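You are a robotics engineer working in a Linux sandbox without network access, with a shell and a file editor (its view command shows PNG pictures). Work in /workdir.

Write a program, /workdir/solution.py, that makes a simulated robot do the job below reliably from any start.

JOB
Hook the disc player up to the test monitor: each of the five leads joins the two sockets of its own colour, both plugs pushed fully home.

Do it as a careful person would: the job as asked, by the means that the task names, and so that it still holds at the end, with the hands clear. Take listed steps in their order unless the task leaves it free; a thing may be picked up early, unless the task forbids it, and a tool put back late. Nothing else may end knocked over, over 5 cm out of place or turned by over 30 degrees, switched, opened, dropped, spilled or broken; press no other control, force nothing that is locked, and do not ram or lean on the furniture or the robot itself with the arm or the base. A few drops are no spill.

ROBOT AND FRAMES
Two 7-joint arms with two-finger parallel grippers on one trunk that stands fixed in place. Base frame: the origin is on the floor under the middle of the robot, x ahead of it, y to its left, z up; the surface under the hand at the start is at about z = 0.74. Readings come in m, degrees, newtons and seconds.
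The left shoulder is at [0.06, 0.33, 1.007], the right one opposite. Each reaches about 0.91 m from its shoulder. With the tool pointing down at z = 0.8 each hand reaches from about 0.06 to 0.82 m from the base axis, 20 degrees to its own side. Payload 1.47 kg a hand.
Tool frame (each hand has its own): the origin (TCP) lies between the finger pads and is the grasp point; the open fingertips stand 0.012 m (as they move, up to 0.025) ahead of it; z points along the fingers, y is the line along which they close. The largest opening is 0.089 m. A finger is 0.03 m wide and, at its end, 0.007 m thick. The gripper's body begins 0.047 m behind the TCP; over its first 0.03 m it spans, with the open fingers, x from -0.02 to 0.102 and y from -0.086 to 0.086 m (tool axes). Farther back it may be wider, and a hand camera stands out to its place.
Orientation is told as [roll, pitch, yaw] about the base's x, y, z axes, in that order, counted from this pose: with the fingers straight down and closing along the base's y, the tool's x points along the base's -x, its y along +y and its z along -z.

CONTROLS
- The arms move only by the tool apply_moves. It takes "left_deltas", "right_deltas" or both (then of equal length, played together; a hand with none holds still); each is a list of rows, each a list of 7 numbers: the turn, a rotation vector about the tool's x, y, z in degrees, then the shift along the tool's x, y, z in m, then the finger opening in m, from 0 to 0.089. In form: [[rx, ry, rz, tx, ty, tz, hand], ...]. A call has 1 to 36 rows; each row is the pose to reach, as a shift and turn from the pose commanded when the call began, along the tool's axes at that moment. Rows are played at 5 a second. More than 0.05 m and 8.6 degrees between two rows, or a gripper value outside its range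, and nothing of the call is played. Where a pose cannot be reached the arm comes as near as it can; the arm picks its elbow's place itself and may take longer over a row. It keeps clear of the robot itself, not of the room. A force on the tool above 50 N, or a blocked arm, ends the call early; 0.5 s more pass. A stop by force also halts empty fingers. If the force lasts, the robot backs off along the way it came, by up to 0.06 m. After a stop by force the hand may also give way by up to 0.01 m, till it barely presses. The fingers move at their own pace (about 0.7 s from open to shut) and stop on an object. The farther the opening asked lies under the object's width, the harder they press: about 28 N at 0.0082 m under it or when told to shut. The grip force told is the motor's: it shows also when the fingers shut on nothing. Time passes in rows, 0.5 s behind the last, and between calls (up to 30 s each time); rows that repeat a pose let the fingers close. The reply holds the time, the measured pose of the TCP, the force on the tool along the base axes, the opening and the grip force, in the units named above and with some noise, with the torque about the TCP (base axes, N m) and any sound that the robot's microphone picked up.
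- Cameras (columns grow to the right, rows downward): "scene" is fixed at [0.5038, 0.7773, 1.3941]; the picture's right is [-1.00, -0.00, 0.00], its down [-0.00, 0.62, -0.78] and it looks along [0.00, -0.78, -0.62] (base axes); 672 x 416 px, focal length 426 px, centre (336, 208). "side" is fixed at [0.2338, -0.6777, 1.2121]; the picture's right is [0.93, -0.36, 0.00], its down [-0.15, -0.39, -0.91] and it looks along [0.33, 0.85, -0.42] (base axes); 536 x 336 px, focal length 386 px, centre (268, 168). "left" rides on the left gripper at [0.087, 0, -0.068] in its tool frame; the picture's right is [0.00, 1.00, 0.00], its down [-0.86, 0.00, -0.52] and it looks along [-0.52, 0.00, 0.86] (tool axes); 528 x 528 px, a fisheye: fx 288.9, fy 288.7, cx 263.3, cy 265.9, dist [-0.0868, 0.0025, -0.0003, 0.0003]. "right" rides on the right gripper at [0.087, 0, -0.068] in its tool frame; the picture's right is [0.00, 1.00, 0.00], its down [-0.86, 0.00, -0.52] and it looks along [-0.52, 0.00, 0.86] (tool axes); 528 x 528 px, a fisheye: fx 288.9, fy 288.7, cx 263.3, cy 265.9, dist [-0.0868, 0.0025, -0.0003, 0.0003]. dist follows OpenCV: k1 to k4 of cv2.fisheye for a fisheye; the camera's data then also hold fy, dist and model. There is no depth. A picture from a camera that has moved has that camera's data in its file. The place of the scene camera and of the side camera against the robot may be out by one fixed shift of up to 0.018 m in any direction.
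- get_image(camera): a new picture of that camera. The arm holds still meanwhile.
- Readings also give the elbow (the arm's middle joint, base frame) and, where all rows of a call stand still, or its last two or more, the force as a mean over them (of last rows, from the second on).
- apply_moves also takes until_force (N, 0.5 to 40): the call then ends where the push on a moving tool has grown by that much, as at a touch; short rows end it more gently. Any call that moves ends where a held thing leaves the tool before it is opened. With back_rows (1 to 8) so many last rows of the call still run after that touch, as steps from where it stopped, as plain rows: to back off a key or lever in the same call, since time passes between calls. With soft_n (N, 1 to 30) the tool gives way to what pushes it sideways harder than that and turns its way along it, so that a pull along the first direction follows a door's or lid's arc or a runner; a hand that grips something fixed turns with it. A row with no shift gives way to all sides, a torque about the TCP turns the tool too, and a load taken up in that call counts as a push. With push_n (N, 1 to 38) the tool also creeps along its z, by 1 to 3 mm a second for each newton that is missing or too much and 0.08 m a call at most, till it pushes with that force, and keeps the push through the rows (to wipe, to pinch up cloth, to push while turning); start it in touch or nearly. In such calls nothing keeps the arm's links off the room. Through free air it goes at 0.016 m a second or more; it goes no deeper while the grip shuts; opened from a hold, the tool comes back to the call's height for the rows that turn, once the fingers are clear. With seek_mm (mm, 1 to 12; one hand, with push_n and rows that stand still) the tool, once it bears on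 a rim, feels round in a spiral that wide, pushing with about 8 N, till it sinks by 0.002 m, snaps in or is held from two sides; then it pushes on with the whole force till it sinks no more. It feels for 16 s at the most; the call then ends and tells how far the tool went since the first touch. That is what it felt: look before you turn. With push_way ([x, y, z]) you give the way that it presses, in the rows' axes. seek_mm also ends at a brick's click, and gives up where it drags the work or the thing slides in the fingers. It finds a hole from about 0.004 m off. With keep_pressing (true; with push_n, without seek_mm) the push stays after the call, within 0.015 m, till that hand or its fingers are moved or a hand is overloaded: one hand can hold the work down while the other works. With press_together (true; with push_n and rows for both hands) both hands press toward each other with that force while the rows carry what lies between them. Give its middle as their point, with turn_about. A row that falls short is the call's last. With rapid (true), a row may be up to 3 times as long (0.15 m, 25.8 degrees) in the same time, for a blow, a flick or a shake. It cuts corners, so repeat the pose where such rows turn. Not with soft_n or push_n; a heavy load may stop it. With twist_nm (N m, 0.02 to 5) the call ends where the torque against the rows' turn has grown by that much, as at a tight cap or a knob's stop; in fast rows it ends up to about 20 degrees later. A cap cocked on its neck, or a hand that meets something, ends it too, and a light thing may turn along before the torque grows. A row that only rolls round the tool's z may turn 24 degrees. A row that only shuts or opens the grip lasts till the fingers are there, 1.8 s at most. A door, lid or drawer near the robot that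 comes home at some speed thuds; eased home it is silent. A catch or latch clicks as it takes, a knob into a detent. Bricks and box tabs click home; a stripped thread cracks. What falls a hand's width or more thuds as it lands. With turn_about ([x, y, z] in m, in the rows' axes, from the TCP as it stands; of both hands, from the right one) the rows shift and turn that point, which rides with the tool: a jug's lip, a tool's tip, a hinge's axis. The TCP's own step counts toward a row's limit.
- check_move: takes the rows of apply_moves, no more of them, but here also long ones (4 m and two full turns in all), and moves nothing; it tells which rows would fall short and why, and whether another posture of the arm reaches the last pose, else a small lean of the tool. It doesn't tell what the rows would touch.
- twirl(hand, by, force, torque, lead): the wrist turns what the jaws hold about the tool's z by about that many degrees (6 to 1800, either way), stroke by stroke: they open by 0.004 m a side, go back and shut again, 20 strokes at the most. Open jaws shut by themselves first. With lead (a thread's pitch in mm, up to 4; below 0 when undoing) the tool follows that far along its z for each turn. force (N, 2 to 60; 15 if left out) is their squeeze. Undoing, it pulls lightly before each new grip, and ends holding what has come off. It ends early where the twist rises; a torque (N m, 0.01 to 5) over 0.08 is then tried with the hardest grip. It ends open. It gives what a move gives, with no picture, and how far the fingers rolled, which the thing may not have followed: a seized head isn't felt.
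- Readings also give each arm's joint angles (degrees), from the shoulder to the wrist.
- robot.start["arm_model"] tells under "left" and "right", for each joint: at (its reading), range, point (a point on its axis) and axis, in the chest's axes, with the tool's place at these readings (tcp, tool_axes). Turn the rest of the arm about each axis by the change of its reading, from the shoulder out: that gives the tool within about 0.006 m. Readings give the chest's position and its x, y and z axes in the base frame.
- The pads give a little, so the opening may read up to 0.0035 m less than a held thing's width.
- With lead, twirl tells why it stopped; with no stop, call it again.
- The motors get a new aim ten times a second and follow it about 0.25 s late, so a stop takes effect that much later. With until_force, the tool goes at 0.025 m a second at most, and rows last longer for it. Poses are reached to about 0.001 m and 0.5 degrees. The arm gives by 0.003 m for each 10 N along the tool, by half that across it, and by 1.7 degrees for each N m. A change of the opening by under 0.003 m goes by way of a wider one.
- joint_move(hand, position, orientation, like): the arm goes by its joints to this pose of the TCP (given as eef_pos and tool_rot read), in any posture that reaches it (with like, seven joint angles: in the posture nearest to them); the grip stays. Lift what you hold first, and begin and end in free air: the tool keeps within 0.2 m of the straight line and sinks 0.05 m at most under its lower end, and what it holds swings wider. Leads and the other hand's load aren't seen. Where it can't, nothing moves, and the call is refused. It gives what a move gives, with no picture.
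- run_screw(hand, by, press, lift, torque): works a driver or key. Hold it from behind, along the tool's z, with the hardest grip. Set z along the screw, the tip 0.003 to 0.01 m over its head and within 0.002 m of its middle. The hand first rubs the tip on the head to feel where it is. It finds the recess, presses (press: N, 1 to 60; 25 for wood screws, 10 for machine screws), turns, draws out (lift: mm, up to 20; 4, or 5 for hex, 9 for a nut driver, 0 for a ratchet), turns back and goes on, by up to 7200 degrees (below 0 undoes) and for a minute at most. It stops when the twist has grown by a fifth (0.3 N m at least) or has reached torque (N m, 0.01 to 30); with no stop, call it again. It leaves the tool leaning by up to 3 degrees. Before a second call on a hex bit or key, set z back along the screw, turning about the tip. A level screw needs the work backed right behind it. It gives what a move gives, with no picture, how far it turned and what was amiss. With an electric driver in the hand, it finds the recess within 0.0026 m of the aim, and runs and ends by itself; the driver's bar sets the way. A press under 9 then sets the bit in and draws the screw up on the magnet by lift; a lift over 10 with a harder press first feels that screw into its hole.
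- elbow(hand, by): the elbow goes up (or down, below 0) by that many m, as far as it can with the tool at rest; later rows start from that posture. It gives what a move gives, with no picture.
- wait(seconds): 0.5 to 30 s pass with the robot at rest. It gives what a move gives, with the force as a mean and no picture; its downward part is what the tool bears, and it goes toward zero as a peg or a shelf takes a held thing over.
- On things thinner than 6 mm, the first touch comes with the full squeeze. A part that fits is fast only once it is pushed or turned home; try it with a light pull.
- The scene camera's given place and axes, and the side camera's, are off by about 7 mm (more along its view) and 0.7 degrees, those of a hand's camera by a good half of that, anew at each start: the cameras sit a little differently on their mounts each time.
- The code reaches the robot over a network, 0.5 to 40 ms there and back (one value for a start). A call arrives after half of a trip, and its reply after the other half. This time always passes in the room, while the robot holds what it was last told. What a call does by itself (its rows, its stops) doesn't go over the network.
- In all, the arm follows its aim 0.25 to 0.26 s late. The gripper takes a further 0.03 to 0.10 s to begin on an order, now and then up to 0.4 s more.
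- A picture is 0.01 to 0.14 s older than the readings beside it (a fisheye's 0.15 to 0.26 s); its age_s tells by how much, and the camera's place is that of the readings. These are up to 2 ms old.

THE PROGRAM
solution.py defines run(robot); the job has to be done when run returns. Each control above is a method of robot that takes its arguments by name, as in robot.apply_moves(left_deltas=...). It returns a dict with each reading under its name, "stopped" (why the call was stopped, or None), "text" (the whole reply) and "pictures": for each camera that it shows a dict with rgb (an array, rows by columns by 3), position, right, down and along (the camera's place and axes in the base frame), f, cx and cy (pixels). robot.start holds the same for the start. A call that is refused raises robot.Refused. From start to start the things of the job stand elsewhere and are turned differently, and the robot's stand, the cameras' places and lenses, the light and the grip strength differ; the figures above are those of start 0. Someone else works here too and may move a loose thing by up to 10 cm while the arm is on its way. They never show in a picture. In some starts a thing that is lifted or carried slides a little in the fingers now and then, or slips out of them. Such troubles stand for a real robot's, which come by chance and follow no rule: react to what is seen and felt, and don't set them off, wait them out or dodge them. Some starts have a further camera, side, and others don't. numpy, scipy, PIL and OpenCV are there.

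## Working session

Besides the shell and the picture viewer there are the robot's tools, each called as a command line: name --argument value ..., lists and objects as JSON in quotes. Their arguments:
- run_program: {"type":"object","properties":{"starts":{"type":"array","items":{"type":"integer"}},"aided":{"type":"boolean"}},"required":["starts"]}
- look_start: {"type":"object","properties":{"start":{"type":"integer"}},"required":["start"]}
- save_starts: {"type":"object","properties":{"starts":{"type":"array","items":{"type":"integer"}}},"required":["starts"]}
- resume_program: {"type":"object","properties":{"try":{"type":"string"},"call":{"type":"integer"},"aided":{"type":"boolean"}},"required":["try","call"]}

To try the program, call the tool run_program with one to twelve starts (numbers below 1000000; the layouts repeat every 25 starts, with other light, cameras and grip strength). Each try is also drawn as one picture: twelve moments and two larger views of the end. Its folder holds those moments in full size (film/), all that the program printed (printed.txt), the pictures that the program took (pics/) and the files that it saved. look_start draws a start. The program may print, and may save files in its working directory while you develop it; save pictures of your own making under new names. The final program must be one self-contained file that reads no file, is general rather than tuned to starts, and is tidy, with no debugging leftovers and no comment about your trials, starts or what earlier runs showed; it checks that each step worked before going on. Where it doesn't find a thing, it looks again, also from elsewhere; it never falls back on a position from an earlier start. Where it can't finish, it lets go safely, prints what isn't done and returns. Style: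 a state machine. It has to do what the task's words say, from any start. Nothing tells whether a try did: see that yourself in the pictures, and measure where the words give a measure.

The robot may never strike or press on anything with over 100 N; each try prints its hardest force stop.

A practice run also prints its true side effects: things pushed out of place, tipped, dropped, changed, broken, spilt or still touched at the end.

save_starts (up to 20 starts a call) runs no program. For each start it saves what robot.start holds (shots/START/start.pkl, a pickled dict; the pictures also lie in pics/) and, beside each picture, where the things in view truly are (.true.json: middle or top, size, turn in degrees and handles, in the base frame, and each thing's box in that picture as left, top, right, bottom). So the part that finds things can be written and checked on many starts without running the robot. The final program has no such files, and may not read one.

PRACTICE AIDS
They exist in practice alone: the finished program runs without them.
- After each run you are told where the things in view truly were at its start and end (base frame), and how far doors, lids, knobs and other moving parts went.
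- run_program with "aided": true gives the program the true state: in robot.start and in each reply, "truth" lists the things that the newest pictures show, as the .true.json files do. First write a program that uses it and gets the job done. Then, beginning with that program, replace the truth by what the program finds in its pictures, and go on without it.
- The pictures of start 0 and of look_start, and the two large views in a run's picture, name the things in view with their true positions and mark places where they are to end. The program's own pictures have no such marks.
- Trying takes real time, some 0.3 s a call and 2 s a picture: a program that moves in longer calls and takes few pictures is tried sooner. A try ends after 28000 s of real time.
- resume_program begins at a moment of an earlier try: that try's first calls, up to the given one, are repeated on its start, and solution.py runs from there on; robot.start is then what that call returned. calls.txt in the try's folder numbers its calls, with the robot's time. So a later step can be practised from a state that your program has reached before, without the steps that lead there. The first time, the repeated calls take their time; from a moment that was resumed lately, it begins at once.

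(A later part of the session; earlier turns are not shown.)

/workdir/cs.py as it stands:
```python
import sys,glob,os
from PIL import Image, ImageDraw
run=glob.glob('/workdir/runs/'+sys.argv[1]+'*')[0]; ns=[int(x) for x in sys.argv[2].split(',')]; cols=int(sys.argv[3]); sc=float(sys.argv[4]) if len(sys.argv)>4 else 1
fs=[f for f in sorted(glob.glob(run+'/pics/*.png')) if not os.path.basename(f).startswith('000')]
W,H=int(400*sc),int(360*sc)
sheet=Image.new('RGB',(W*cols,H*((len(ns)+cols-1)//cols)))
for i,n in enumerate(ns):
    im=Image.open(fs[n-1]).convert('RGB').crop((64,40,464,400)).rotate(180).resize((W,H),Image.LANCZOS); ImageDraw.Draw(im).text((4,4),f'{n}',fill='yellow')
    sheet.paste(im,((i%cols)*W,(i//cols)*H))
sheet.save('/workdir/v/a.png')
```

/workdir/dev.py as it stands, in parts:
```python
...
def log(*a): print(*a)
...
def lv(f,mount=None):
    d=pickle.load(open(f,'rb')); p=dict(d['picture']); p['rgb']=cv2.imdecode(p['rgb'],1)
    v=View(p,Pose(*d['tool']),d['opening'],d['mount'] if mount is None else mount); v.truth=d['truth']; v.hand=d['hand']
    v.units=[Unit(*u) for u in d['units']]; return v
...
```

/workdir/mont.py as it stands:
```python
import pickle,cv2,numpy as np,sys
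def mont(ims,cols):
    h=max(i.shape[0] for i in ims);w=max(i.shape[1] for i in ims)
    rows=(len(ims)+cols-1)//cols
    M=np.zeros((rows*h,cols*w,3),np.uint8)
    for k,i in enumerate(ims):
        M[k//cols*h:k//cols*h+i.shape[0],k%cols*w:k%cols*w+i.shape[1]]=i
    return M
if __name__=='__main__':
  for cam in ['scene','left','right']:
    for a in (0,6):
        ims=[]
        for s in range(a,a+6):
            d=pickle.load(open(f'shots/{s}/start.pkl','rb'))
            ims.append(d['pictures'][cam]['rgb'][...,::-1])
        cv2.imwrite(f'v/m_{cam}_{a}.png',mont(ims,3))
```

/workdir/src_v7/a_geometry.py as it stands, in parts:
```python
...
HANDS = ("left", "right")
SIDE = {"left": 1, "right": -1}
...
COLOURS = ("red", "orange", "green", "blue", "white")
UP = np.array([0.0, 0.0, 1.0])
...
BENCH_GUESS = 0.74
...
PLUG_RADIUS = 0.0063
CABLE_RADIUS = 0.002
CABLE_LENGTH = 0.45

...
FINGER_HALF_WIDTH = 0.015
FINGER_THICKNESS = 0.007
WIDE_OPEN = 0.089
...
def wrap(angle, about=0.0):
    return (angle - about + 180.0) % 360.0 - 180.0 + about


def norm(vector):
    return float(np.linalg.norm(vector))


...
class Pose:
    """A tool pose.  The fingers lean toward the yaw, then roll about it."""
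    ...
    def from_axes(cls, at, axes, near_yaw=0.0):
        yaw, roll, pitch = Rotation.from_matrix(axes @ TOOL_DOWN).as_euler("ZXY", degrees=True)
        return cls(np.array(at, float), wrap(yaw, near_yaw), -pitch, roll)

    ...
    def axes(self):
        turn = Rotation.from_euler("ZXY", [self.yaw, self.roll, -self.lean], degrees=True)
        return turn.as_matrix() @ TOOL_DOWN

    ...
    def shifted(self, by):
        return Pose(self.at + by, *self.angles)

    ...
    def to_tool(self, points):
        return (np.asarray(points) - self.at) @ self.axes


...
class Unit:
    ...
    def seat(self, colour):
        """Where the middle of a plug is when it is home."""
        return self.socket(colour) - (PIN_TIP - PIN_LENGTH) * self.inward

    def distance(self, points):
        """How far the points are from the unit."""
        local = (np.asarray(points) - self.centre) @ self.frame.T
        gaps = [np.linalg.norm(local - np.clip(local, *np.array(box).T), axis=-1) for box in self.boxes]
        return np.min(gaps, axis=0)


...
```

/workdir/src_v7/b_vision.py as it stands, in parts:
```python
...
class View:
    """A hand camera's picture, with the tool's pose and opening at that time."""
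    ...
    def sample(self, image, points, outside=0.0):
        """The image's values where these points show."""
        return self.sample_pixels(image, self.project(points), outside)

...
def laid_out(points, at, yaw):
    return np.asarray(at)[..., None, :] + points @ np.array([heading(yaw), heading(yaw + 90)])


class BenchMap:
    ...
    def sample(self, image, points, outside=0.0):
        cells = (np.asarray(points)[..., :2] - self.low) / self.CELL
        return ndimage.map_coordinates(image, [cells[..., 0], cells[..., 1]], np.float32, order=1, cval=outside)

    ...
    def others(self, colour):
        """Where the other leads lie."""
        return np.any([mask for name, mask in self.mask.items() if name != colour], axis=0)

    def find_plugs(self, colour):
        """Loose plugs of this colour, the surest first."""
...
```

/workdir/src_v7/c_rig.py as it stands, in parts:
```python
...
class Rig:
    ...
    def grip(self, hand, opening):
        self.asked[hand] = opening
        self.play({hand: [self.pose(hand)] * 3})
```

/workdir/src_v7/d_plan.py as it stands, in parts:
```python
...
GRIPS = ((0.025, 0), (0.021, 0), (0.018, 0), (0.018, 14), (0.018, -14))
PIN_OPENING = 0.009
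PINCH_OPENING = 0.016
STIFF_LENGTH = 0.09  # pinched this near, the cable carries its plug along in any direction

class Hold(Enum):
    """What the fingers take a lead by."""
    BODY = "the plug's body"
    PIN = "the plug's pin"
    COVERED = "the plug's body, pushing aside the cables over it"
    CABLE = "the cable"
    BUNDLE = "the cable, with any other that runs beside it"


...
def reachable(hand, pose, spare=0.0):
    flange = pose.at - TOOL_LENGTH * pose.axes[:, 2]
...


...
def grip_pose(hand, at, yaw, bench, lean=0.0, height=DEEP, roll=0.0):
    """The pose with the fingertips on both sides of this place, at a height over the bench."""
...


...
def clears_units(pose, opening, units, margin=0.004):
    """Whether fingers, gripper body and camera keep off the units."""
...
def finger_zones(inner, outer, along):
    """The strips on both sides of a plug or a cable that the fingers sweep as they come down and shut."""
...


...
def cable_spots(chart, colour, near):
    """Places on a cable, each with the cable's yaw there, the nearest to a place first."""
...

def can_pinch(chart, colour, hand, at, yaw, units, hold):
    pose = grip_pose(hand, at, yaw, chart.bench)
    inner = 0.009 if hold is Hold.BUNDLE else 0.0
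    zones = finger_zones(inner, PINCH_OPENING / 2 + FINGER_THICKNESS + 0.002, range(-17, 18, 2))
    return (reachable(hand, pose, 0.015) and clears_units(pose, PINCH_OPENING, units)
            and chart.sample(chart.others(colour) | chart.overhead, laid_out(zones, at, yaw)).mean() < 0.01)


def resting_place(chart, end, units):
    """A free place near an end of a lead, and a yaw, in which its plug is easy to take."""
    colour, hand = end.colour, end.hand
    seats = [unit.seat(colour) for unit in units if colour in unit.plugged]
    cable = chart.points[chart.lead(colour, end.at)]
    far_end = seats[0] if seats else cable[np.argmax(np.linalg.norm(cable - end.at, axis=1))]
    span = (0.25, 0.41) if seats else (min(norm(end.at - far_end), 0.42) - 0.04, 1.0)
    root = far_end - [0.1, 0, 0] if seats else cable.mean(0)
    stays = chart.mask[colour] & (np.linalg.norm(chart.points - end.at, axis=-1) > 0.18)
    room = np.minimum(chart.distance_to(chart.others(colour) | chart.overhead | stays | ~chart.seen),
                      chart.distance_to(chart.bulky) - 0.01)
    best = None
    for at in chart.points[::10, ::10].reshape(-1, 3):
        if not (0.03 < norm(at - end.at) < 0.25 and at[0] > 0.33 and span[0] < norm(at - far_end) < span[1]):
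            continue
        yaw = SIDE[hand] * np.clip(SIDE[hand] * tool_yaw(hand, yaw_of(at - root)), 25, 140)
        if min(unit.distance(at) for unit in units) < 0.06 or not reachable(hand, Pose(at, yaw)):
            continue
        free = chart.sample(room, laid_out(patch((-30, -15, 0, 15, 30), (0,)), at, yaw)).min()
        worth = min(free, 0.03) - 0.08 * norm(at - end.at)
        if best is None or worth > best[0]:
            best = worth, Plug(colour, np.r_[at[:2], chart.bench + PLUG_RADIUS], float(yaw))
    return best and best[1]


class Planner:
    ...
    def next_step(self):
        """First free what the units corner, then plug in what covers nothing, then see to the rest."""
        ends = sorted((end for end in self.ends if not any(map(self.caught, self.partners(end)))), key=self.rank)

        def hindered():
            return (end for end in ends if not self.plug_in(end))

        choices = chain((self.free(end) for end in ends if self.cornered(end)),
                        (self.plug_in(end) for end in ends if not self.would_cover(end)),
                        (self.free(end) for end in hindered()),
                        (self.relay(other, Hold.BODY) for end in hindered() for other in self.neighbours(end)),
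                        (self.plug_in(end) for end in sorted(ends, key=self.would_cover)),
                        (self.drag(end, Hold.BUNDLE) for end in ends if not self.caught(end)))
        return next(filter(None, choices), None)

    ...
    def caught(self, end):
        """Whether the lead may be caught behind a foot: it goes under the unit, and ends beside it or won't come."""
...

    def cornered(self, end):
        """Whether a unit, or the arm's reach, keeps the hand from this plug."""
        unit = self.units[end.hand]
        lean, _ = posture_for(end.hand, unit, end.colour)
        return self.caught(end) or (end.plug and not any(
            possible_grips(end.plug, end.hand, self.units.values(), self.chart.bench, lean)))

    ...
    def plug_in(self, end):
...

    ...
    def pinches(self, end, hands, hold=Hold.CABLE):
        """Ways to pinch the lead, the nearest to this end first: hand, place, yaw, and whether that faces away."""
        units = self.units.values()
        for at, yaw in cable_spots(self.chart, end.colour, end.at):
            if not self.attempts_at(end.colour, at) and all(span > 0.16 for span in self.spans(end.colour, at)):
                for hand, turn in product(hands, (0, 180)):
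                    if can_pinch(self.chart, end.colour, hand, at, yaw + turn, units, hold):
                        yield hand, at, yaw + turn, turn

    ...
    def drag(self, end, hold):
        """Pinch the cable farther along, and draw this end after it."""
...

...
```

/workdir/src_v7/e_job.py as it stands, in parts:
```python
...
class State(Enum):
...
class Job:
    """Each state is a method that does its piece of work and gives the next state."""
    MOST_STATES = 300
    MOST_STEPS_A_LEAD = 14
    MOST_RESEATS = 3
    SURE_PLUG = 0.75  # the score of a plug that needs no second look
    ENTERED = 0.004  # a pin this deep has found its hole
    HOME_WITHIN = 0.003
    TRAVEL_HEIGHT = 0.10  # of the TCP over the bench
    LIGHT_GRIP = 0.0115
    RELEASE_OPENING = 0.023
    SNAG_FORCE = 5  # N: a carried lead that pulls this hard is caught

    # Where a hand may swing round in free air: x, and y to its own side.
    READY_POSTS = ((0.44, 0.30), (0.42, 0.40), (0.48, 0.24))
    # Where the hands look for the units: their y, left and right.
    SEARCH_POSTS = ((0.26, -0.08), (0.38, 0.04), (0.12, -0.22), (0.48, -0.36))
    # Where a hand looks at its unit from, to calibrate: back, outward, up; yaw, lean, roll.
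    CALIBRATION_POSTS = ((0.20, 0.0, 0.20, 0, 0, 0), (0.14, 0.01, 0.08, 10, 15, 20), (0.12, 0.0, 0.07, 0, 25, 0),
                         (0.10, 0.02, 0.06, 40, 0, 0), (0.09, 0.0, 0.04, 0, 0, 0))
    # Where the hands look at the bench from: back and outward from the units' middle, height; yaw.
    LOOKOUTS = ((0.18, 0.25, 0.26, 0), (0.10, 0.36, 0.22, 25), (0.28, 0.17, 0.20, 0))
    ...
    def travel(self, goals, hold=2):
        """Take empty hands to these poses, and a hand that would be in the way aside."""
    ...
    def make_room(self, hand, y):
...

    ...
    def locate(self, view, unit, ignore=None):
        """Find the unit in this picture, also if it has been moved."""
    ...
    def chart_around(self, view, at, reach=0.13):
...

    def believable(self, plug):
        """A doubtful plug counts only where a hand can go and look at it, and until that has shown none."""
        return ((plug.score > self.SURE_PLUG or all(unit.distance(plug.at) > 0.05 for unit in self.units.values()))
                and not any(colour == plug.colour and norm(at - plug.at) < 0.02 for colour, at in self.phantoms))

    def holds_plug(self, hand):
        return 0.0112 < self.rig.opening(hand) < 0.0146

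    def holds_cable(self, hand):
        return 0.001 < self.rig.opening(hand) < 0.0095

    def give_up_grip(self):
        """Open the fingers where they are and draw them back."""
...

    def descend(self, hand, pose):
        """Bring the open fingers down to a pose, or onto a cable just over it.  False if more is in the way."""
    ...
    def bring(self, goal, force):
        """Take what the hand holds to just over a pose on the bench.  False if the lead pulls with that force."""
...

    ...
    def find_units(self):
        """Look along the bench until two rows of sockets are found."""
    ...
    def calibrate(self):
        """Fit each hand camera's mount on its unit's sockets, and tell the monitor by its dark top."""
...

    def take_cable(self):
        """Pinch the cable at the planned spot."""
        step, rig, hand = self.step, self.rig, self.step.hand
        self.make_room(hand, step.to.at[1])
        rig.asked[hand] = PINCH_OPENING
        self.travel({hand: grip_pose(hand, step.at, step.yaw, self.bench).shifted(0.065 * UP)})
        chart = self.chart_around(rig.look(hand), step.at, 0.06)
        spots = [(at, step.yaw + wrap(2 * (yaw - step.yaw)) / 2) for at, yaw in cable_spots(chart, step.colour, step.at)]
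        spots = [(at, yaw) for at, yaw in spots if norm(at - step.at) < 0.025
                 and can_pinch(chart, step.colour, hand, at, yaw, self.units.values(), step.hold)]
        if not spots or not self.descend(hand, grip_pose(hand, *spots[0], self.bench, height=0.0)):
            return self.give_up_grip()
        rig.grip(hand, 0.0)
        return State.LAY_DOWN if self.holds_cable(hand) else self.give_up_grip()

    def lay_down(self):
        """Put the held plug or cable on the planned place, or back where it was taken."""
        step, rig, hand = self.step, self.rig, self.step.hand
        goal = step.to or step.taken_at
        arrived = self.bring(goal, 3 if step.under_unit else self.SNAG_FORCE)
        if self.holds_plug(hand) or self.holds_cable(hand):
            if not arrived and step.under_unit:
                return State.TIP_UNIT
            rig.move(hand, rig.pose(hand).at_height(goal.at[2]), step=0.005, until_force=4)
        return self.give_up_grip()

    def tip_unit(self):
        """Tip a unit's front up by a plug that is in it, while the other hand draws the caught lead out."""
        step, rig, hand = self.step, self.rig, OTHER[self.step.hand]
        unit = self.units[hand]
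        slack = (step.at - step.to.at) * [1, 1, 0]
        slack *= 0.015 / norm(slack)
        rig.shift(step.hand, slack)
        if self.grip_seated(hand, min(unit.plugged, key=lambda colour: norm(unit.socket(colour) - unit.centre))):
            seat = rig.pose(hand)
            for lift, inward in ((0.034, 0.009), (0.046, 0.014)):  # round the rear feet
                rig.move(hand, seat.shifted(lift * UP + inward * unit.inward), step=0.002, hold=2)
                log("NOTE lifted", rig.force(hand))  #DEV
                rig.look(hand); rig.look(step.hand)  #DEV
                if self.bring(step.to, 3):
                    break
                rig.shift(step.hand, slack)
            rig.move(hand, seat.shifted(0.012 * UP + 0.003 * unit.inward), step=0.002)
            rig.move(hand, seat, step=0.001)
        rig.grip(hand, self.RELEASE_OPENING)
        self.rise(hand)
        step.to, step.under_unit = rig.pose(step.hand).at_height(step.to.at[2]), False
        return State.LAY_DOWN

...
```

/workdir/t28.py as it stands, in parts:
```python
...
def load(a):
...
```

View /workdir/v/a.png

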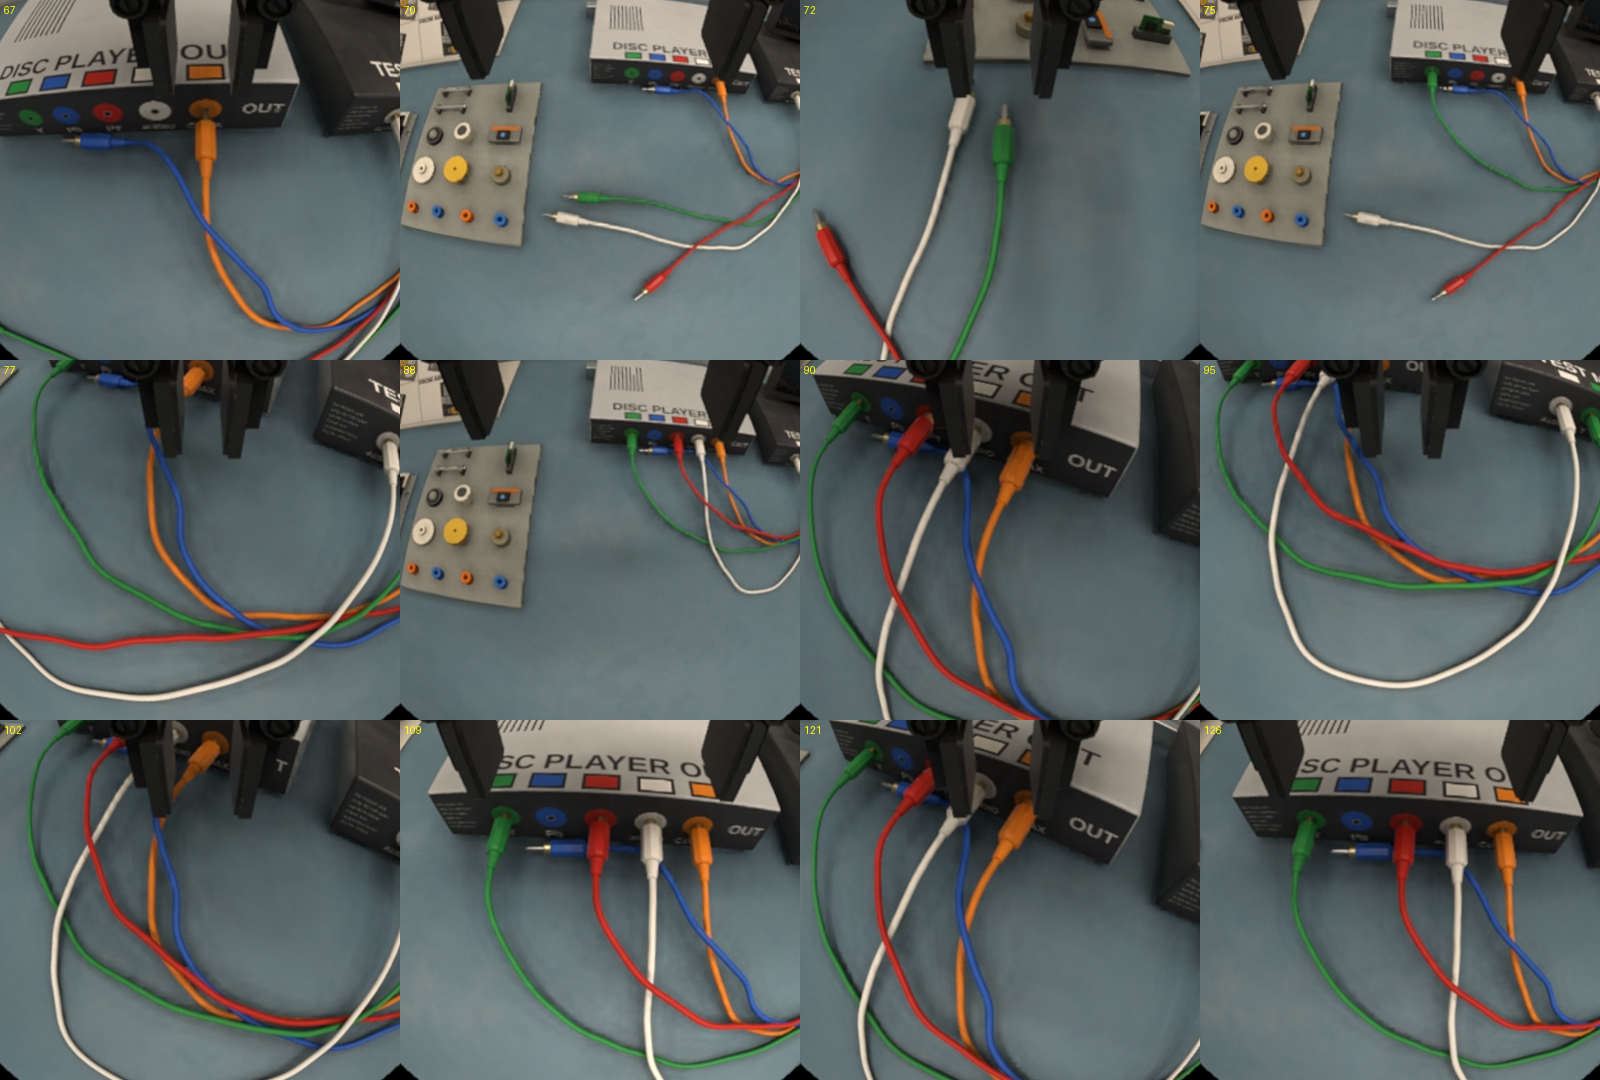

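```bash
cd /workdir && cat devlog.py && echo ------- && cat x6.py && echo ------- && cat mkx.py && echo ------- && cat t18.py && echo ------ && cat lg.py
```

```text
import pickle as _pk, time as _tm
_LOG=open('log.txt','w'); _T0=_tm.time()
def log(*a):
    _LOG.write(' '.join(str(np.round(x,4)) if isinstance(x,(np.ndarray,float,np.floating)) else str(x) for x in a)+'\n'); _LOG.flush()
class _Spy:
    def __init__(s,robot): s.r=robot; s.start=robot.start; s.Refused=robot.Refused; s.n=0; s.calls=0; s.truth=None
    def __getattr__(s,k):
        f=getattr(s.r,k)
        def g(**kw):
            r=f(**kw); s.calls+=1
            if k=='get_image': s.truth=r.get('truth'); return r
            hs=[h for h in HANDS if h+'_deltas' in kw or kw.get('hand')==h]
            ex=[l for l in r['text'].split('\n') if not l.startswith(('left_','right_','time','chest','left joints','right joints'))]
            log('   #%d t=%.1f'%(s.calls,r['time']),k[:5],{a:b for a,b in kw.items() if not a.endswith('deltas')} or '',*['%s n%d %s %s F%s w%.4f'%(h[0],len(kw.get(h+'_deltas',[])),r[h+'_eef_pos'],r[h+'_tool_rot'],r.get(h+'_mean force',r[h+'_force']),r[h+'_width']) for h in hs],ex or '')
            return r
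        return g
_look=Rig.look; _init=Rig.__init__
def _newinit(s,robot): _init(s,_Spy(robot))
def _newlook(s,hand):
    v=_look(s,hand); R=s.robot
    d=dict(hand=hand,picture=dict(rgb=cv2.imencode('.png',v.rgb)[1],f=v.focal[0],fy=v.focal[1],cx=v.centre[0],cy=v.centre[1],dist=v.dist,position=v.given_at,right=v.given_axes[:,0],down=v.given_axes[:,1],along=v.given_axes[:,2]),tool=(v.tool.at,*v.tool.angles),opening=v.opening,mount=s.mount[hand],truth=R.truth,units=[(u.centre,u.yaw,u.colours,u.has_screen,set(u.plugged)) for u in getattr(s,'dev_units',{}).values()])
    _pk.dump(d,open('v%03d.pkl'%R.n,'wb')); log('   #%d VIEW'%R.calls,R.n,hand,'real %.0f'%(_tm.time()-_T0),[round(x) for x in s.reading[hand+'_joint angles']],round(s.reading[hand+'_elbow'][2],2)); v.number=R.n; R.n+=1
    return v
Rig.__init__=_newinit; Rig.look=_newlook

import sys as _sys
def _traced(name,tag):
    f=getattr(Job,name)
    def g(s,*a):
        fr=_sys._getframe(1); k=fr.f_code.co_name
        if k!='lay_down': log(tag,'%s+%d'%(k,fr.f_lineno-fr.f_code.co_firstlineno))
        return f(s,*a)
    setattr(Job,name,g)
_traced('give_up_grip','GIVE UP'); _traced('back_out','BACK OUT')
_CAP=3300
_plan=Job.plan
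def _capped(s):
    if _tm.time()-_T0>_CAP or s.rig.reading['time']-s.robot.start['time']>1100:
        print('DEV CAP'); return State.DONE
    return _plan(s)
Job.plan=_capped
_run=Job.run
def _guarded(s):
    try: _run(s)
    except Exception:
        import traceback; log(traceback.format_exc()); print(traceback.format_exc())
    print('sim',s.rig.reading['time'],'real',round(_tm.time()-_T0),dict((k.name,v) for k,v in s.rounds.items()))
Job.run=_guarded
-------

import random as _rnd
_carry=Job.carry
_CAP=5000
def _dropping(s):
    n=s.rounds[State.CARRY]
    if n==1: _rnd.seed(round(s.robot.start['left_eef_pos'][0]*1e4)); s._drops={_rnd.choice([3,4]),_rnd.choice([7,8]),_rnd.choice([10,11,12])}
    if n in s._drops and not s.step.tries:
        hand=s.step.hand; now=s.rig.pose(hand)
        part=_rnd.choice([0.6,0.8,1,1]); lifted=now.shifted(0.05*UP)
        s.rig.move(hand,lifted,lifted.toward(s.facing(0.015,0.07),part),step=0.025)
        s.rig.grip(hand,0.03); s.rig.grip(hand,0.0); log('NOTE DROP',part)
        return s.give_up_grip()
    return _carry(s)
Job.carry=_dropping
def _capped(s):
    if _tm.time()-_T0>_CAP or s.rig.reading['time']-s.robot.start['time']>1400:
        print('DEV CAP'); return State.DONE
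    return _plan(s)
Job.plan=_capped
-------
# mkx.py RUN VIEW NSTEPS: extra file that starts at PLAN with that view's units and mounts
from dev import *
d=glob.glob('runs/'+sys.argv[1])[-1]; n=int(sys.argv[2])
M={}
for i in range(10,n+1):
    D=pickle.load(open(f'{d}/v{i:03d}.pkl','rb')); M[D['hand']]=D['mount'].tolist()
U=[(u[0].tolist(),float(u[1]),u[2],u[3],u[4]) for u in D['units']]
open('x4.py','w').write(f'''
def run(robot):
    job=Job(robot); job.rig.mount={{h:np.array(m) for h,m in {M}.items()}}
    job.units.update(zip(HANDS,[Unit(np.array(u[0]),*u[1:]) for u in {U}]))
    job.bench=job.middle[2]-SOCKET_HEIGHT
    job.proud={{(h,c):0.0 for h,u in job.units.items() for c in u.plugged}}
    log("units",[(u.centre.round(4),round(u.yaw,1),u.has_screen) for u in job.units.values()])
    Job.find_units=lambda s: State.PLAN
    _p=Job.plan
    Job.plan=lambda s: State.DONE if s.rounds[State.PLAN]>{sys.argv[3]} else _p(s)
    global _CAP; _CAP=1e9; robot.start['time']
    job.run()
''')
-------
# planner on saved lookouts: t18.py run:view ...
from dev import *
import dev
dev.log=lambda *a:None
ims=[]
for a in sys.argv[1:]:
    r,n=a.split(':'); n=n.split('-'); d=glob.glob('runs/'+r)[-1]
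    idx=range(int(n[0])-1,int(n[-1])+1)
    vs=[lv(f'{d}/v{i:03d}.pkl') for i in idx]; U=dict(zip(HANDS,vs[-1].units)); mid=np.mean([u.centre for u in U.values()],0)
    t=time.time(); m=BenchMap(vs,U.values(),mid[2]-SOCKET_HEIGHT,mid-[0.45,0.56,0],mid+[0.14,0.56,0])
    P={c:m.find_plugs(c)[:sum(c not in u.plugged for u in U.values())] for c in COLOURS if any(c not in u.plugged for u in U.values())}
    t1=time.time(); pl=Planner(m,U,P,[]); s=pl.next_step()
    print(a,'%.1f %.1f'%(t1-t,time.time()-t1),' '.join(e.colour[0]+e.hand[0]+'?'*(e.plug is None)+'C'*bool(pl.cornered(e))+'H'*(not pl.plug_in(e))+'!'*int(pl.would_cover(e)) for e in sorted(pl.ends,key=pl.rank)),'=>',s and (s.colour,s.hand,s.hold.name,'UNDER'*bool(s.under_unit)))
    im=drawmap(m,[p for c in P for p in P[c]]); im[m.overhead[::-1,::-1]&~np.any(list(m.mask.values()),0)[::-1,::-1]]=(130,130,0)
    px=lambda p:tuple((np.array(m.seen.shape)-1-(p[:2]-m.low)/m.CELL)[::-1].astype(int))
    if s:
        cv2.circle(im,px(s.at),12,(255,0,255),3)
        if s.to: cv2.arrowedLine(im,px(s.at),px(s.to.at),(255,0,255),2); cv2.line(im,px(s.to.at),px(s.to.at+0.04*heading(s.to.yaw)),(255,255,0),2)
    im=cv2.resize(im[40:520,60:-60],None,fx=0.5,fy=0.5,interpolation=cv2.INTER_AREA); cv2.putText(im,a,(5,20),0,0.6,(0,255,255),2); ims.append(im)
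cv2.imwrite('v/a.png',mont(ims,3))
------
import sys,glob,re
d=sorted(glob.glob('runs/'+sys.argv[1]))[-1]
out=[];cur='';n=0
for l in open(d+'/log.txt'):
    l=l.rstrip()
    if 'VIEW' in l: n=int(l.split()[2]); continue
    if l.startswith('   #'):
        call=l.split()[0]
        if 'stopped' in l and 'as much as was asked' not in l: cur+=' !STOP('+call+')'
        m=re.search(r"heard: ([a-z ]*)",l)
        if m and m.group(1)!='snap': cur+=' ('+m.group(1)+')'
        continue
    f=lambda s:' '.join('%.3f'%float(x) if abs(float(x))<1 else '%.0f'%float(x) for x in re.findall(r'-?\d+\.?\d*(?:e[-+]\d+)?',s))
    if l.startswith('STEP'):
        p=l.split(); print(cur); cur=f'{call} v{n} {p[1]} {p[2][0]} '+f(' '.join(p[3:]).split('Plug')[0])+(' '+l.split('cable')[1].split()[0] if 'cable' in l else '')+(' TO '+f(l.split('array')[1].split('score')[0]) if 'Plug' in l else '')
    elif l.startswith('plugs'):
        if not l.endswith('missing 0'): cur+=' miss'+l.split()[-1]+f'@v{n}'
    elif l.startswith('pushed'): cur+=' d%.0f'%float(l.split('[')[1].split()[0])
    elif l.startswith('seated'): cur+=' seat '+l.split('[')[1].split()[0]+'/'+l.split()[-1]
    elif l.startswith('room'): cur+=' '+l.replace('np.float64','').replace('room ','').replace(' ','').replace('0.0','')
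    elif l.startswith('NOTE level'): cur+=' L'+l[11:].replace(' ','')
    elif l.startswith('unit ['): cur+=f' v{n}'
    elif l.startswith(('GIVE','BACK','unit not','unit moved','Trace','NOTE')): cur+=f' <{l[:100]} {call} v{n}>'
    elif l.startswith('STATE'):
        s=l.split()[1]
        if s in('LAY_DOWN','RESEAT','CHECK','TIP_UNIT'): cur+=' '+s
print(cur)
```

```bash
cd /workdir && cat dev.py && cat > conv.py <<'EOF'
# conv.py RUN 'view:left plugged:right plugged' ... : make vNNN.pkl (numbered as cs.py, from 1) for a final-build run
from dev import *
import dev, json, os
from PIL import Image
d=glob.glob('runs/'+sys.argv[1]+'*')[0]
ref=lv(sorted(glob.glob('runs/022_*/v012.pkl'))[0])
cam_at=ref.tool.to_tool(ref.given_at); cam_axes=ref.tool.axes.T@ref.given_axes
fs=[f for f in sorted(glob.glob(d+'/pics/*.png')) if not os.path.basename(f).startswith('000')]
def view(n,opening,mount):
    f=fs[n-1]; j=json.load(open(f[:-3]+'json')); j['rgb']=np.array(Image.open(f).convert('RGB')); hand='left' if 'left' in f else 'right'
    g=Rotation.from_matrix(np.array([j['right'],j['down'],j['along']]).T).as_matrix(); axes=g@cam_axes.T
    v=View(j,Pose.from_axes(np.array(j['position'])-axes@cam_at,axes,85*SIDE[hand]),opening,mount[hand]); v.hand=hand; return v
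class R:
    n=0; mount={h:np.zeros(6) for h in HANDS}
    def look(s,hand): s.n+=1; return view(s.n,WIDE_OPEN,s.mount)
    def move_both(s,*a,**k): return True
job=Job.__new__(Job); job.rig=R(); job.units={}; job.bench=BENCH_GUESS; job.rounds=Counter(); job.travel=lambda *a,**k:None
print(job.find_units(),job.calibrate(),job.rig.n)
names={c[0]:c for c in COLOURS}
for a in sys.argv[2:]:
    ns,l,r,*o=a.split(':')
    for h,p in zip(HANDS,(l,r)): job.units[h].plugged={names[c] for c in p}
    ns=ns.split('-')
    for n in range(int(ns[0]),int(ns[-1])+1):
        v=view(n,float(o[0]) if o else WIDE_OPEN,job.rig.mount)
        if not o or o[0]=='0.023': print(n,job.locate(v,job.units[v.hand]),job.units[v.hand].centre.round(4))
        pickle.dump(dict(hand=v.hand,picture=dict(rgb=cv2.imencode('.png',v.rgb)[1],f=v.focal[0],fy=v.focal[1],cx=v.centre[0],cy=v.centre[1],dist=v.dist,position=v.given_at,right=v.given_axes[:,0],down=v.given_axes[:,1],along=v.given_axes[:,2]),tool=(v.tool.at,*v.tool.angles),opening=v.opening,mount=job.rig.mount[v.hand],truth=None,units=[(u.centre,u.yaw,u.colours,u.has_screen,set(u.plugged)) for u in job.units.values()]),open(d+'/v%03d.pkl'%n,'wb'))
EOF
python3 conv.py 026_start618 13-14:: 45-46::rogbw 48-49::rogbw 61-64::rogbw 65::rogbw:0.025 69:o:rogbw:0.023 70-71:o:rogbw 74:og:rogbw:0.023 75-76:og:rogbw 77:og:rogbw:0.016 88-89:ogrw:rogbw 90:ogrw:rogbw:0.016 91-94:ogrw:rogbw 95:ogrw:rogbw:0.016 && python3 t18.py '026_start618:46' '026_start618:62' '026_start618:71' '026_start618:76' '026_start618:89' '026_start618:92-94'
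```

```text
import glob,pickle,json,sys,time
src=''.join(open(f).read() for f in sorted(glob.glob('/workdir/src/*.py')))
def log(*a): print(*a)
exec(compile(src,'all','exec'))
from mont import mont
def pview(f,mount=np.zeros(6),w=0.089):
    r=pickle.load(open(f,'rb')); h=list(r['pictures'])[0]
    v=View(r['pictures'][h],Pose.from_axes(*r['tool'][h]),w,mount); v.rep=r; return v
BGR={'red':(0,0,255),'orange':(0,140,255),'green':(0,200,0),'blue':(255,60,0),'white':(255,255,255)}
def drawmap(m,plugs=()):
    im=np.zeros(m.seen.shape+(3,),np.uint8); im[m.seen]=70; im[m.bulky]=(110,40,110)
    for c in COLOURS: im[m.mask[c]]=BGR[c]
    for p in plugs:
        a=((p.at[:2]-m.low)/m.CELL)[::-1]; b=a+35*p.axis[:2][::-1]
        cv2.line(im,tuple(a.astype(int)),tuple(b.astype(int)),(0,255,255),1); cv2.circle(im,tuple(a.astype(int)),20,(0,255,255),1)
    return im[::-1,::-1].copy()
def lv(f,mount=None):
    d=pickle.load(open(f,'rb')); p=dict(d['picture']); p['rgb']=cv2.imdecode(p['rgb'],1)
    v=View(p,Pose(*d['tool']),d['opening'],d['mount'] if mount is None else mount); v.truth=d['truth']; v.hand=d['hand']
    v.units=[Unit(*u) for u in d['units']]; return v
def sheet(d,idx,cols=4,scale=1.0,out='v/a.png'):
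    ims=[]
    for i in idx:
        v=lv(f'{d}/v{i:03d}.pkl'); im=cv2.resize(v.rgb[::-1,::-1,::-1],None,fx=scale,fy=scale,interpolation=cv2.INTER_AREA if scale<1 else cv2.INTER_CUBIC).copy(); cv2.putText(im,f'{i}{v.hand[0]}',(5,25),0,0.8,(0,255,255),2); ims.append(im)
    cv2.imwrite(out,mont(ims,cols))
calibrate [-0.1, -1.5, 2.0, -5.5, 5.0, -6.3, 691.4, 303.4, 771.7, -3410.0] [1.6, 1.4, -1.3, 1.1] [240, 144, 240, 173, 215] fit 0.13 1.0
rims [  6. 173. 174. 188. 236.]
rims [173. 174. 189. 237. 229.]
rims [174. 189. 237. 233.   3.]
row ('orange', 'white', 'red', 'blue', 'green') [1. 1. 1. 1. 1.]
calibrate [0.2, 1.2, 1.9, -3.6, 6.9, -10.0, 688.3, -16.3, 772.3, -120.9] [0.0, -0.3, -1.8, -0.0] [203, 124, 201, 134, 183] fit 0.15 0.96
rims [ 13.   6. 215. 175. 177.]
rims [  5. 217. 175. 173. 172.]
rims [231. 192. 180. 178. 123.]
row ('red', 'blue', 'orange', 'green', 'white') [1. 1. 1. 1. 1.]
calibrate [1.2, -1.0, 1.4, -3.8, 3.5, -7.4, 691.3, 304.2, 772.8, -3265.9] [0.7, 0.7, -0.2, -0.0] [240, 144, 240, 173, 215] fit 0.21 0.99
calibrate [0.8, 0.1, 1.7, -6.4, 8.0, -11.1, 688.3, 17.8, 771.8, -255.7] [1.2, 0.8, -0.3, -0.2] [234, 110, 218, 169, 183] fit 0.25 0.99
units [(array([0.6913, 0.3042, 0.772 ]), -3.3, False), (array([0.6883, 0.0178, 0.772 ]), -0.3, True)]
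State.CALIBRATE State.PLAN 12
13 True [0.6915 0.3037 0.772 ]
14 True [0.688  0.0182 0.772 ]
45 True [0.6991 0.3069 0.772 ]
46 True [0.6898 0.0186 0.772 ]
48 True [0.699 0.307 0.772]
unit not located
49 False [0.6898 0.0186 0.772 ]
61 True [0.6994 0.3069 0.772 ]
unit not located
62 False [0.6898 0.0186 0.772 ]
63 True [0.698  0.3075 0.772 ]
64 True [0.6886 0.0182 0.772 ]
69 True [0.7063 0.3042 0.772 ]
70 True [0.7063 0.3035 0.772 ]
unit moved [0.68859721 0.01821949 0.77203795] [0.6893331  0.0168198  0.77203795]
71 True [0.6893 0.0168 0.772 ]
74 True [0.708  0.3052 0.772 ]
75 True [0.7084 0.3042 0.772 ]
unit not located
76 False [0.6893 0.0168 0.772 ]
88 True [0.7101 0.3038 0.772 ]
unit not located
89 False [0.6893 0.0168 0.772 ]
91 True [0.7085 0.3046 0.772 ]
unit moved [0.6893331  0.0168198  0.77203795] [0.68999143 0.01860483 0.77203795]
92 True [0.69   0.0186 0.772 ]
93 True [0.7092 0.3035 0.772 ]
unit moved [0.68999143 0.01860483 0.77203795] [0.68892036 0.01909966 0.77203795]
94 True [0.6889 0.0191 0.772 ]
026_start618:46 2.2 0.9 olH bl!!!!! gl!!!!!!!!!! wl!!!!!!!!!! rl!!!!!!!!!! => ('orange', 'left', 'COVERED', '')
026_start618:62 2.0 1.0 olH blH!!!!! glH!!!!! rl!!!!! wl!!!!! => ('orange', 'left', 'COVERED', '')
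026_start618:71 3.0 2.3 blCH gl!!!!! rl!!!!! wl!!!!! => ('green', 'left', 'BODY', '')
026_start618:76 2.3 0.7 blCH wl!!!!! rl!!!!! => ('blue', 'left', 'CABLE', '')
026_start618:89 2.2 0.9 blH => None
026_start618:92-94 3.5 0.5 blH => ('blue', 'left', 'CABLE', '')
```

View /workdir/v/a.png

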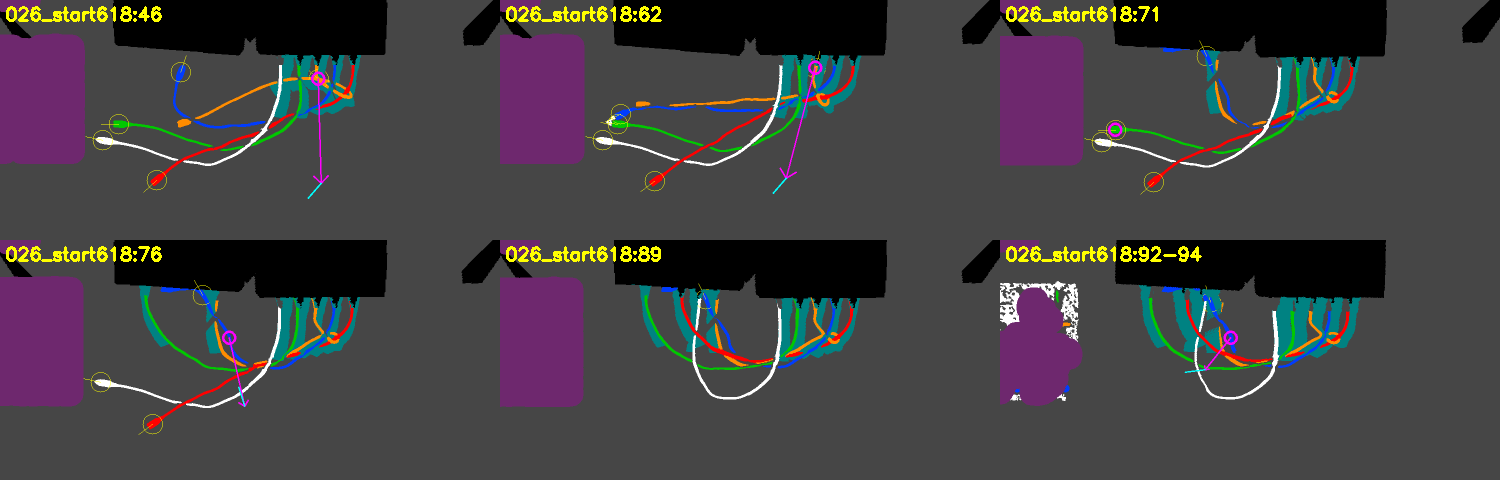

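```bash
cd /workdir && python3 - <<'EOF'
import re
def sub(f,a,b):
    s=open(f).read(); assert s.count(a)==1,(f,a,s.count(a)); open(f,'w').write(s.replace(a,b))
P='src/d_plan.py'; J='src/e_job.py'
sub('src/a_geometry.py','CABLE_RADIUS = 0.002\n','')
sub(P,'''PIN_OPENING = 0.009
PINCH_OPENING = 0.016
''','''PIN_OPENING = 0.009
''')
sub(P,'''    BUNDLE = "the cable, with any other that runs beside it"
''','''    BUNDLE = "the cable, where the least of other leads lies beside it"


PINCH_OPENINGS = {Hold.CABLE: 0.016, Hold.BUNDLE: 0.009}
''')
s=open(P).read()
a=s.index('def can_pinch('); b=s.index('def resting_place(')
s=s[:a]+'''def pinch_spots(chart, colour, near, hold):
    """Where a cable lies clear of the others, the nearest first.  In a bundle: any spot, the least crowded first."""
    margin, overhead = (0.002, chart.overhead) if hold is Hold.CABLE else (0.0, False)
    zones = finger_zones(0.0, PINCH_OPENINGS[hold] / 2 + FINGER_THICKNESS + margin, range(-17, 18, 2))
    obstacles = chart.others(colour) | overhead

    def crowding(spot):
        return chart.sample(obstacles, laid_out(zones, *spot)).mean()

    spots = cable_spots(chart, colour, near)
    if hold is Hold.CABLE:
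        return [spot for spot in spots if crowding(spot) < 0.01]
    return sorted(spots, key=lambda spot: crowding(spot) + 0.5 * norm(spot[0] - near))


def can_pinch(hand, at, yaw, bench, units, hold):
    """Whether the hand gets down to this spot, past the units and the plugs in them."""
    pose = grip_pose(hand, at, yaw, bench)
    seated = [unit.seat(colour) + station * unit.inward
              for unit in units for colour in unit.plugged for station in (-0.025, -0.012, 0.0)]
    room = np.array([FINGER_HALF_WIDTH, PINCH_OPENINGS[hold] / 2 + 0.016]) + PLUG_RADIUS
    return (reachable(hand, pose, 0.015) and clears_units(pose, PINCH_OPENINGS[hold], units)
            and not any((np.abs(pose.to_tool(point)[:2]) < room).all() for point in seated))


'''+s[b:]
open(P,'w').write(s)
sub(P,'''                        (self.plug_in(end) for end in sorted(ends, key=self.would_cover)),
                        (self.drag(end, Hold.BUNDLE) for end in ends if not self.caught(end)))
''','''                        (self.drag(end, Hold.BUNDLE) for end in hindered() if self.at_panel(end)),
                        (self.plug_in(end) for end in sorted(ends, key=self.would_cover)),
                        (self.drag(end, Hold.BUNDLE) for end in ends))
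''')
sub(P,'''    def cornered(self, end):''','''    def at_panel(self, end):
        """Whether this end lies where each plug that goes into the unit would shut it in further."""
        return self.units[end.hand].distance(end.at) < 0.06

    def cornered(self, end):''')
sub(P,'''        units = self.units.values()
        for at, yaw in cable_spots(self.chart, end.colour, end.at):
''','''        for at, yaw in pinch_spots(self.chart, end.colour, end.at, hold):
''')
sub(P,'''can_pinch(self.chart, end.colour, hand, at, yaw + turn, units, hold):''','''can_pinch(hand, at, yaw + turn, self.chart.bench, self.units.values(), hold):''')
s=open(J).read()
a=s.index('    def take_cable(self):'); b=s.index('    def lay_down(self):')
s=s[:a]+'''    def take_cable(self):
        """Look at the planned spot of the cable from straight along it, and pinch it."""
        step, rig, hand = self.step, self.rig, self.step.hand
        self.make_room(hand, step.to.at[1])
        rig.asked[hand] = PINCH_OPENINGS[step.hold]
        for reach in (0.025, 0.012):
            over = grip_pose(hand, step.at, step.yaw, self.bench).shifted(0.065 * UP)
            self.travel({hand: over})
            chart = self.chart_around(rig.look(hand), step.at, 0.06)
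            spots = [(at, step.yaw + wrap(2 * (yaw - step.yaw)) / 2)
                     for at, yaw in pinch_spots(chart, step.colour, step.at, step.hold) if norm(at - step.at) < reach]
            spots = [spot for spot in spots if can_pinch(hand, *spot, self.bench, self.units.values(), step.hold)]
            if not spots:
                return self.give_up_grip()
            step.at, step.yaw = spots[0]
            log("NOTE spot %.1f" % (over.to_tool(step.at)[1] * 1000))  #DEV
            if abs(over.to_tool(step.at)[1]) < rig.asked[hand] / 2:  # farther aside, a raised cable shows out of place
                break
        if not self.descend(hand, grip_pose(hand, step.at, step.yaw, self.bench, height=0.0)):
            return self.give_up_grip()
        rig.grip(hand, 0.0)
        return State.LAY_DOWN if self.holds_cable(hand) else self.give_up_grip()

'''+s[b:]
open(J,'w').write(s)
sub(J,'''        arrived = self.bring(goal, 3 if step.under_unit else self.SNAG_FORCE)
''','''        arrived = self.bring(goal, self.TUG_FORCE if step.under_unit or step.hold is Hold.BUNDLE else self.SNAG_FORCE)
''')
sub(J,"if self.bring(step.to, 3):","if self.bring(step.to, self.TUG_FORCE):")
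sub(J,'''    SNAG_FORCE = 5  # N: a carried lead that pulls this hard is caught
''','''    SNAG_FORCE = 5  # N: a carried lead that pulls this hard is caught
    TUG_FORCE = 3  # N: the most for a lead that may well be caught, or pinched together with a plugged one
''')
sub(J,"MOST_STATES = 300","MOST_STATES = 400")
sub(J,"MOST_STEPS_A_LEAD = 14","MOST_STEPS_A_LEAD = 24")
sub(J,'''        """A doubtful plug counts only where a hand can go and look at it, and until that has shown none."""
        return ((plug.score > self.SURE_PLUG or all(unit.distance(plug.at) > 0.05 for unit in self.units.values()))
                and not any(''','''        """A doubtful plug counts only where a hand can go and look at it, and until that has shown none.

        Where a lead rises to its own socket, its cable looks as thick as a plug.
        """
        units = self.units.values()
        return ((plug.score > self.SURE_PLUG or all(unit.distance(plug.at) > 0.05 for unit in units))
                and not any(norm(unit.seat(plug.colour) - plug.at) < 0.1 for unit in units if plug.colour in unit.plugged)
                and not any(''')
s=open('t18.py').read()
s=s.replace("P={c:m.find_plugs(c)[:","jb=Job.__new__(Job); jb.units=U; jb.phantoms=[]; P={c:list(filter(jb.believable,m.find_plugs(c)))[:")
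open('t18.py','w').write(s)
EOF
grep -n "PINCH_OPENING\b\|CABLE_RADIUS" src/*.py; python3 t18.py '026_start618:46' '026_start618:62' '026_start618:71' '026_start618:76' '026_start618:89' '026_start618:92-94'; python3 lg.py '023_start158' | cut -c1-150 | tail -32
```

```text
026_start618:46 2.8 0.3 ol bl! gl!!!!!! wl!!!!!! rl!!!!!! => ('orange', 'left', 'BODY', '')
026_start618:62 2.1 0.7 ol?H blH! glH! rl! wl! => ('orange', 'left', 'CABLE', '')
026_start618:71 2.4 1.7 blCH gl!!!!! rl!!!!! wl!!!!! => ('blue', 'left', 'BUNDLE', '')
026_start618:76 2.4 0.7 blCH wl!!!!! rl!!!!! => ('blue', 'left', 'CABLE', '')
026_start618:89 3.3 1.2 blH => ('blue', 'left', 'BUNDLE', '')
026_start618:92-94 5.7 0.8 blH => ('blue', 'left', 'CABLE', '')

#23 v13 blue l 0.676 0.386 0.747 84 0.000 -0.000 (25,046,) L-0.3F4 v15 d6 seat -0.75/0.96
#49 v18 orange l 0.596 0.382 0.747 90 0.000 -0.000 (25,046,) L0.0F4 v20 d7 seat -0.38/0.97
#76 v23 blue r 0.651 -0.116 0.747 -78 0.000 0.000 (25,046,) L1.2F6 v25 d7 seat -1.07/0.95
#103 v28 orange r 0.609 -0.140 0.747 -90 0.000 0.000 (25,046,) L-0.4F5 <NOTE DROP 0.8 #118 v29> <GIVE UP _dropping+8 #118 v29>
#121 v31 green r 0.565 -0.128 0.747 -78 0.000 10 (25,046,) L-0.3F4 v33 d7 seat -0.63/0.97
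#148 v36 green l 0.524 0.382 0.747 90 0.000 -0.000 (25,046,) L-0.2F5 v38 d5 seat -0.35/0.96
#175 v41 red l 0.474 0.206 0.747 78 0.000 -0.000 (25,046,) L-0.1F5 v43 d5 seat -0.76/0.97
#203 v46 white l 0.420 0.354 0.747 96 0.000 -0.000 (25,046,) L-0.6F10 (thud) <NOTE DROP 1 #218 v47> <GIVE UP _dropping+8 #218 v47>
#221 v49 white r 0.478 -0.136 0.747 -108 8 10 (18,067,) L4.7F12 v51 d9 seat 1.21/0.96
#250 v54 orange r 0.674 -0.080 0.747 -24 0.000 0.000 COVERED TO 0.639 -0.135 -83 (25,046,) L0.6F7 LAY_DOWN miss1@v58
#272 v60 white l 0.658 0.050 0.747 6 0.000 0.000 COVERED TO 0.434 0.047 140 <NOTE phantom #275 v61> miss1@v63 miss1@v65 miss1@v67
#283 v67 white l 0.554 0.058 0.747 162 0.000 -0.000 <NOTE phantom #288 v68> miss1@v70 miss1@v72 miss1@v74
#296 v74 white l 0.516 0.086 0.747 144 0.000 -0.000 <NOTE phantom #301 v75> miss1@v77 miss1@v79 miss1@v81
#310 v81 orange r 0.672 -0.078 0.747 -42 0.000 0.000 COVERED TO 0.630 -0.125 -84 (25,046,) L0.8F6 <GIVE UP take_plug+32 #322 v82> miss2@v84 miss1@v86 
#331 v88 red r 0.492 -0.122 0.747 -84 0.000 0.000 (25,046,) L-0.2F7 v90 d7 seat -0.18/0.96 miss1@v93
#361 v95 white l 0.596 0.045 0.747 -180 0.000 0.000 COVERED TO 0.454 0.096 140 <NOTE phantom #366 v97> miss1@v99 miss1@v101 miss1@v103
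#374 v103 white l 0.649 0.562 0.744 161 0.000 0.000 CABLE TO 0.638 0.340 81 <GIVE UP take_cable+11 #377 v104>
#380 v106 orange r 0.568 0.029 0.747 -36 0.000 0.000 COVERED TO 0.532 -0.006 -111 (21,046,) <GIVE UP take_plug+27 #389 v108> !STOP(#390) miss2@v110 mi
#410 v122 white r 0.536 0.058 0.747 -42 0.000 0.000 TO 0.445 0.100 0.000 <NOTE phantom #414 v123> miss2@v125
#419 v127 white l 0.662 0.050 0.747 6 0.000 0.000 COVERED TO 0.454 0.097 140 <NOTE phantom #422 v128> miss1@v130 miss1@v132 miss1@v134 CHECK seat 1.63
#439 v140 white r 0.538 0.056 0.747 -42 0.000 0.000 TO 0.435 0.060 0.000 <NOTE phantom #442 v141> miss1@v143
#447 v145 white l 0.658 0.050 0.747 6 0.000 0.000 COVERED TO 0.454 0.097 140 <NOTE phantom #450 v146> miss1@v148 miss1@v150 miss1@v152
#458 v152 orange r 0.678 -0.074 0.747 -30 0.000 0.000 COVERED TO 0.640 -0.165 -83 (25,046,) L3.4F7 <GIVE UP take_plug+32 #470 v153> miss1@v155 miss2@v
#479 v159 orange r 0.508 0.135 0.744 -90 0.000 0.000 CABLE TO 0.381 0.194 -90 LAY_DOWN
#496 v162 orange r 0.674 -0.050 0.747 -36 0.000 0.000 COVERED TO 0.551 -0.045 -102 (21,046,) L-0.3F4 LAY_DOWN
#512 v165 orange r 0.676 -0.056 0.747 -30 0.000 0.000 COVERED TO 0.640 -0.165 -83 (21,046,) <GIVE UP take_plug+27 #518 v166> CHECK seat 1.25/0.95 seat
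```

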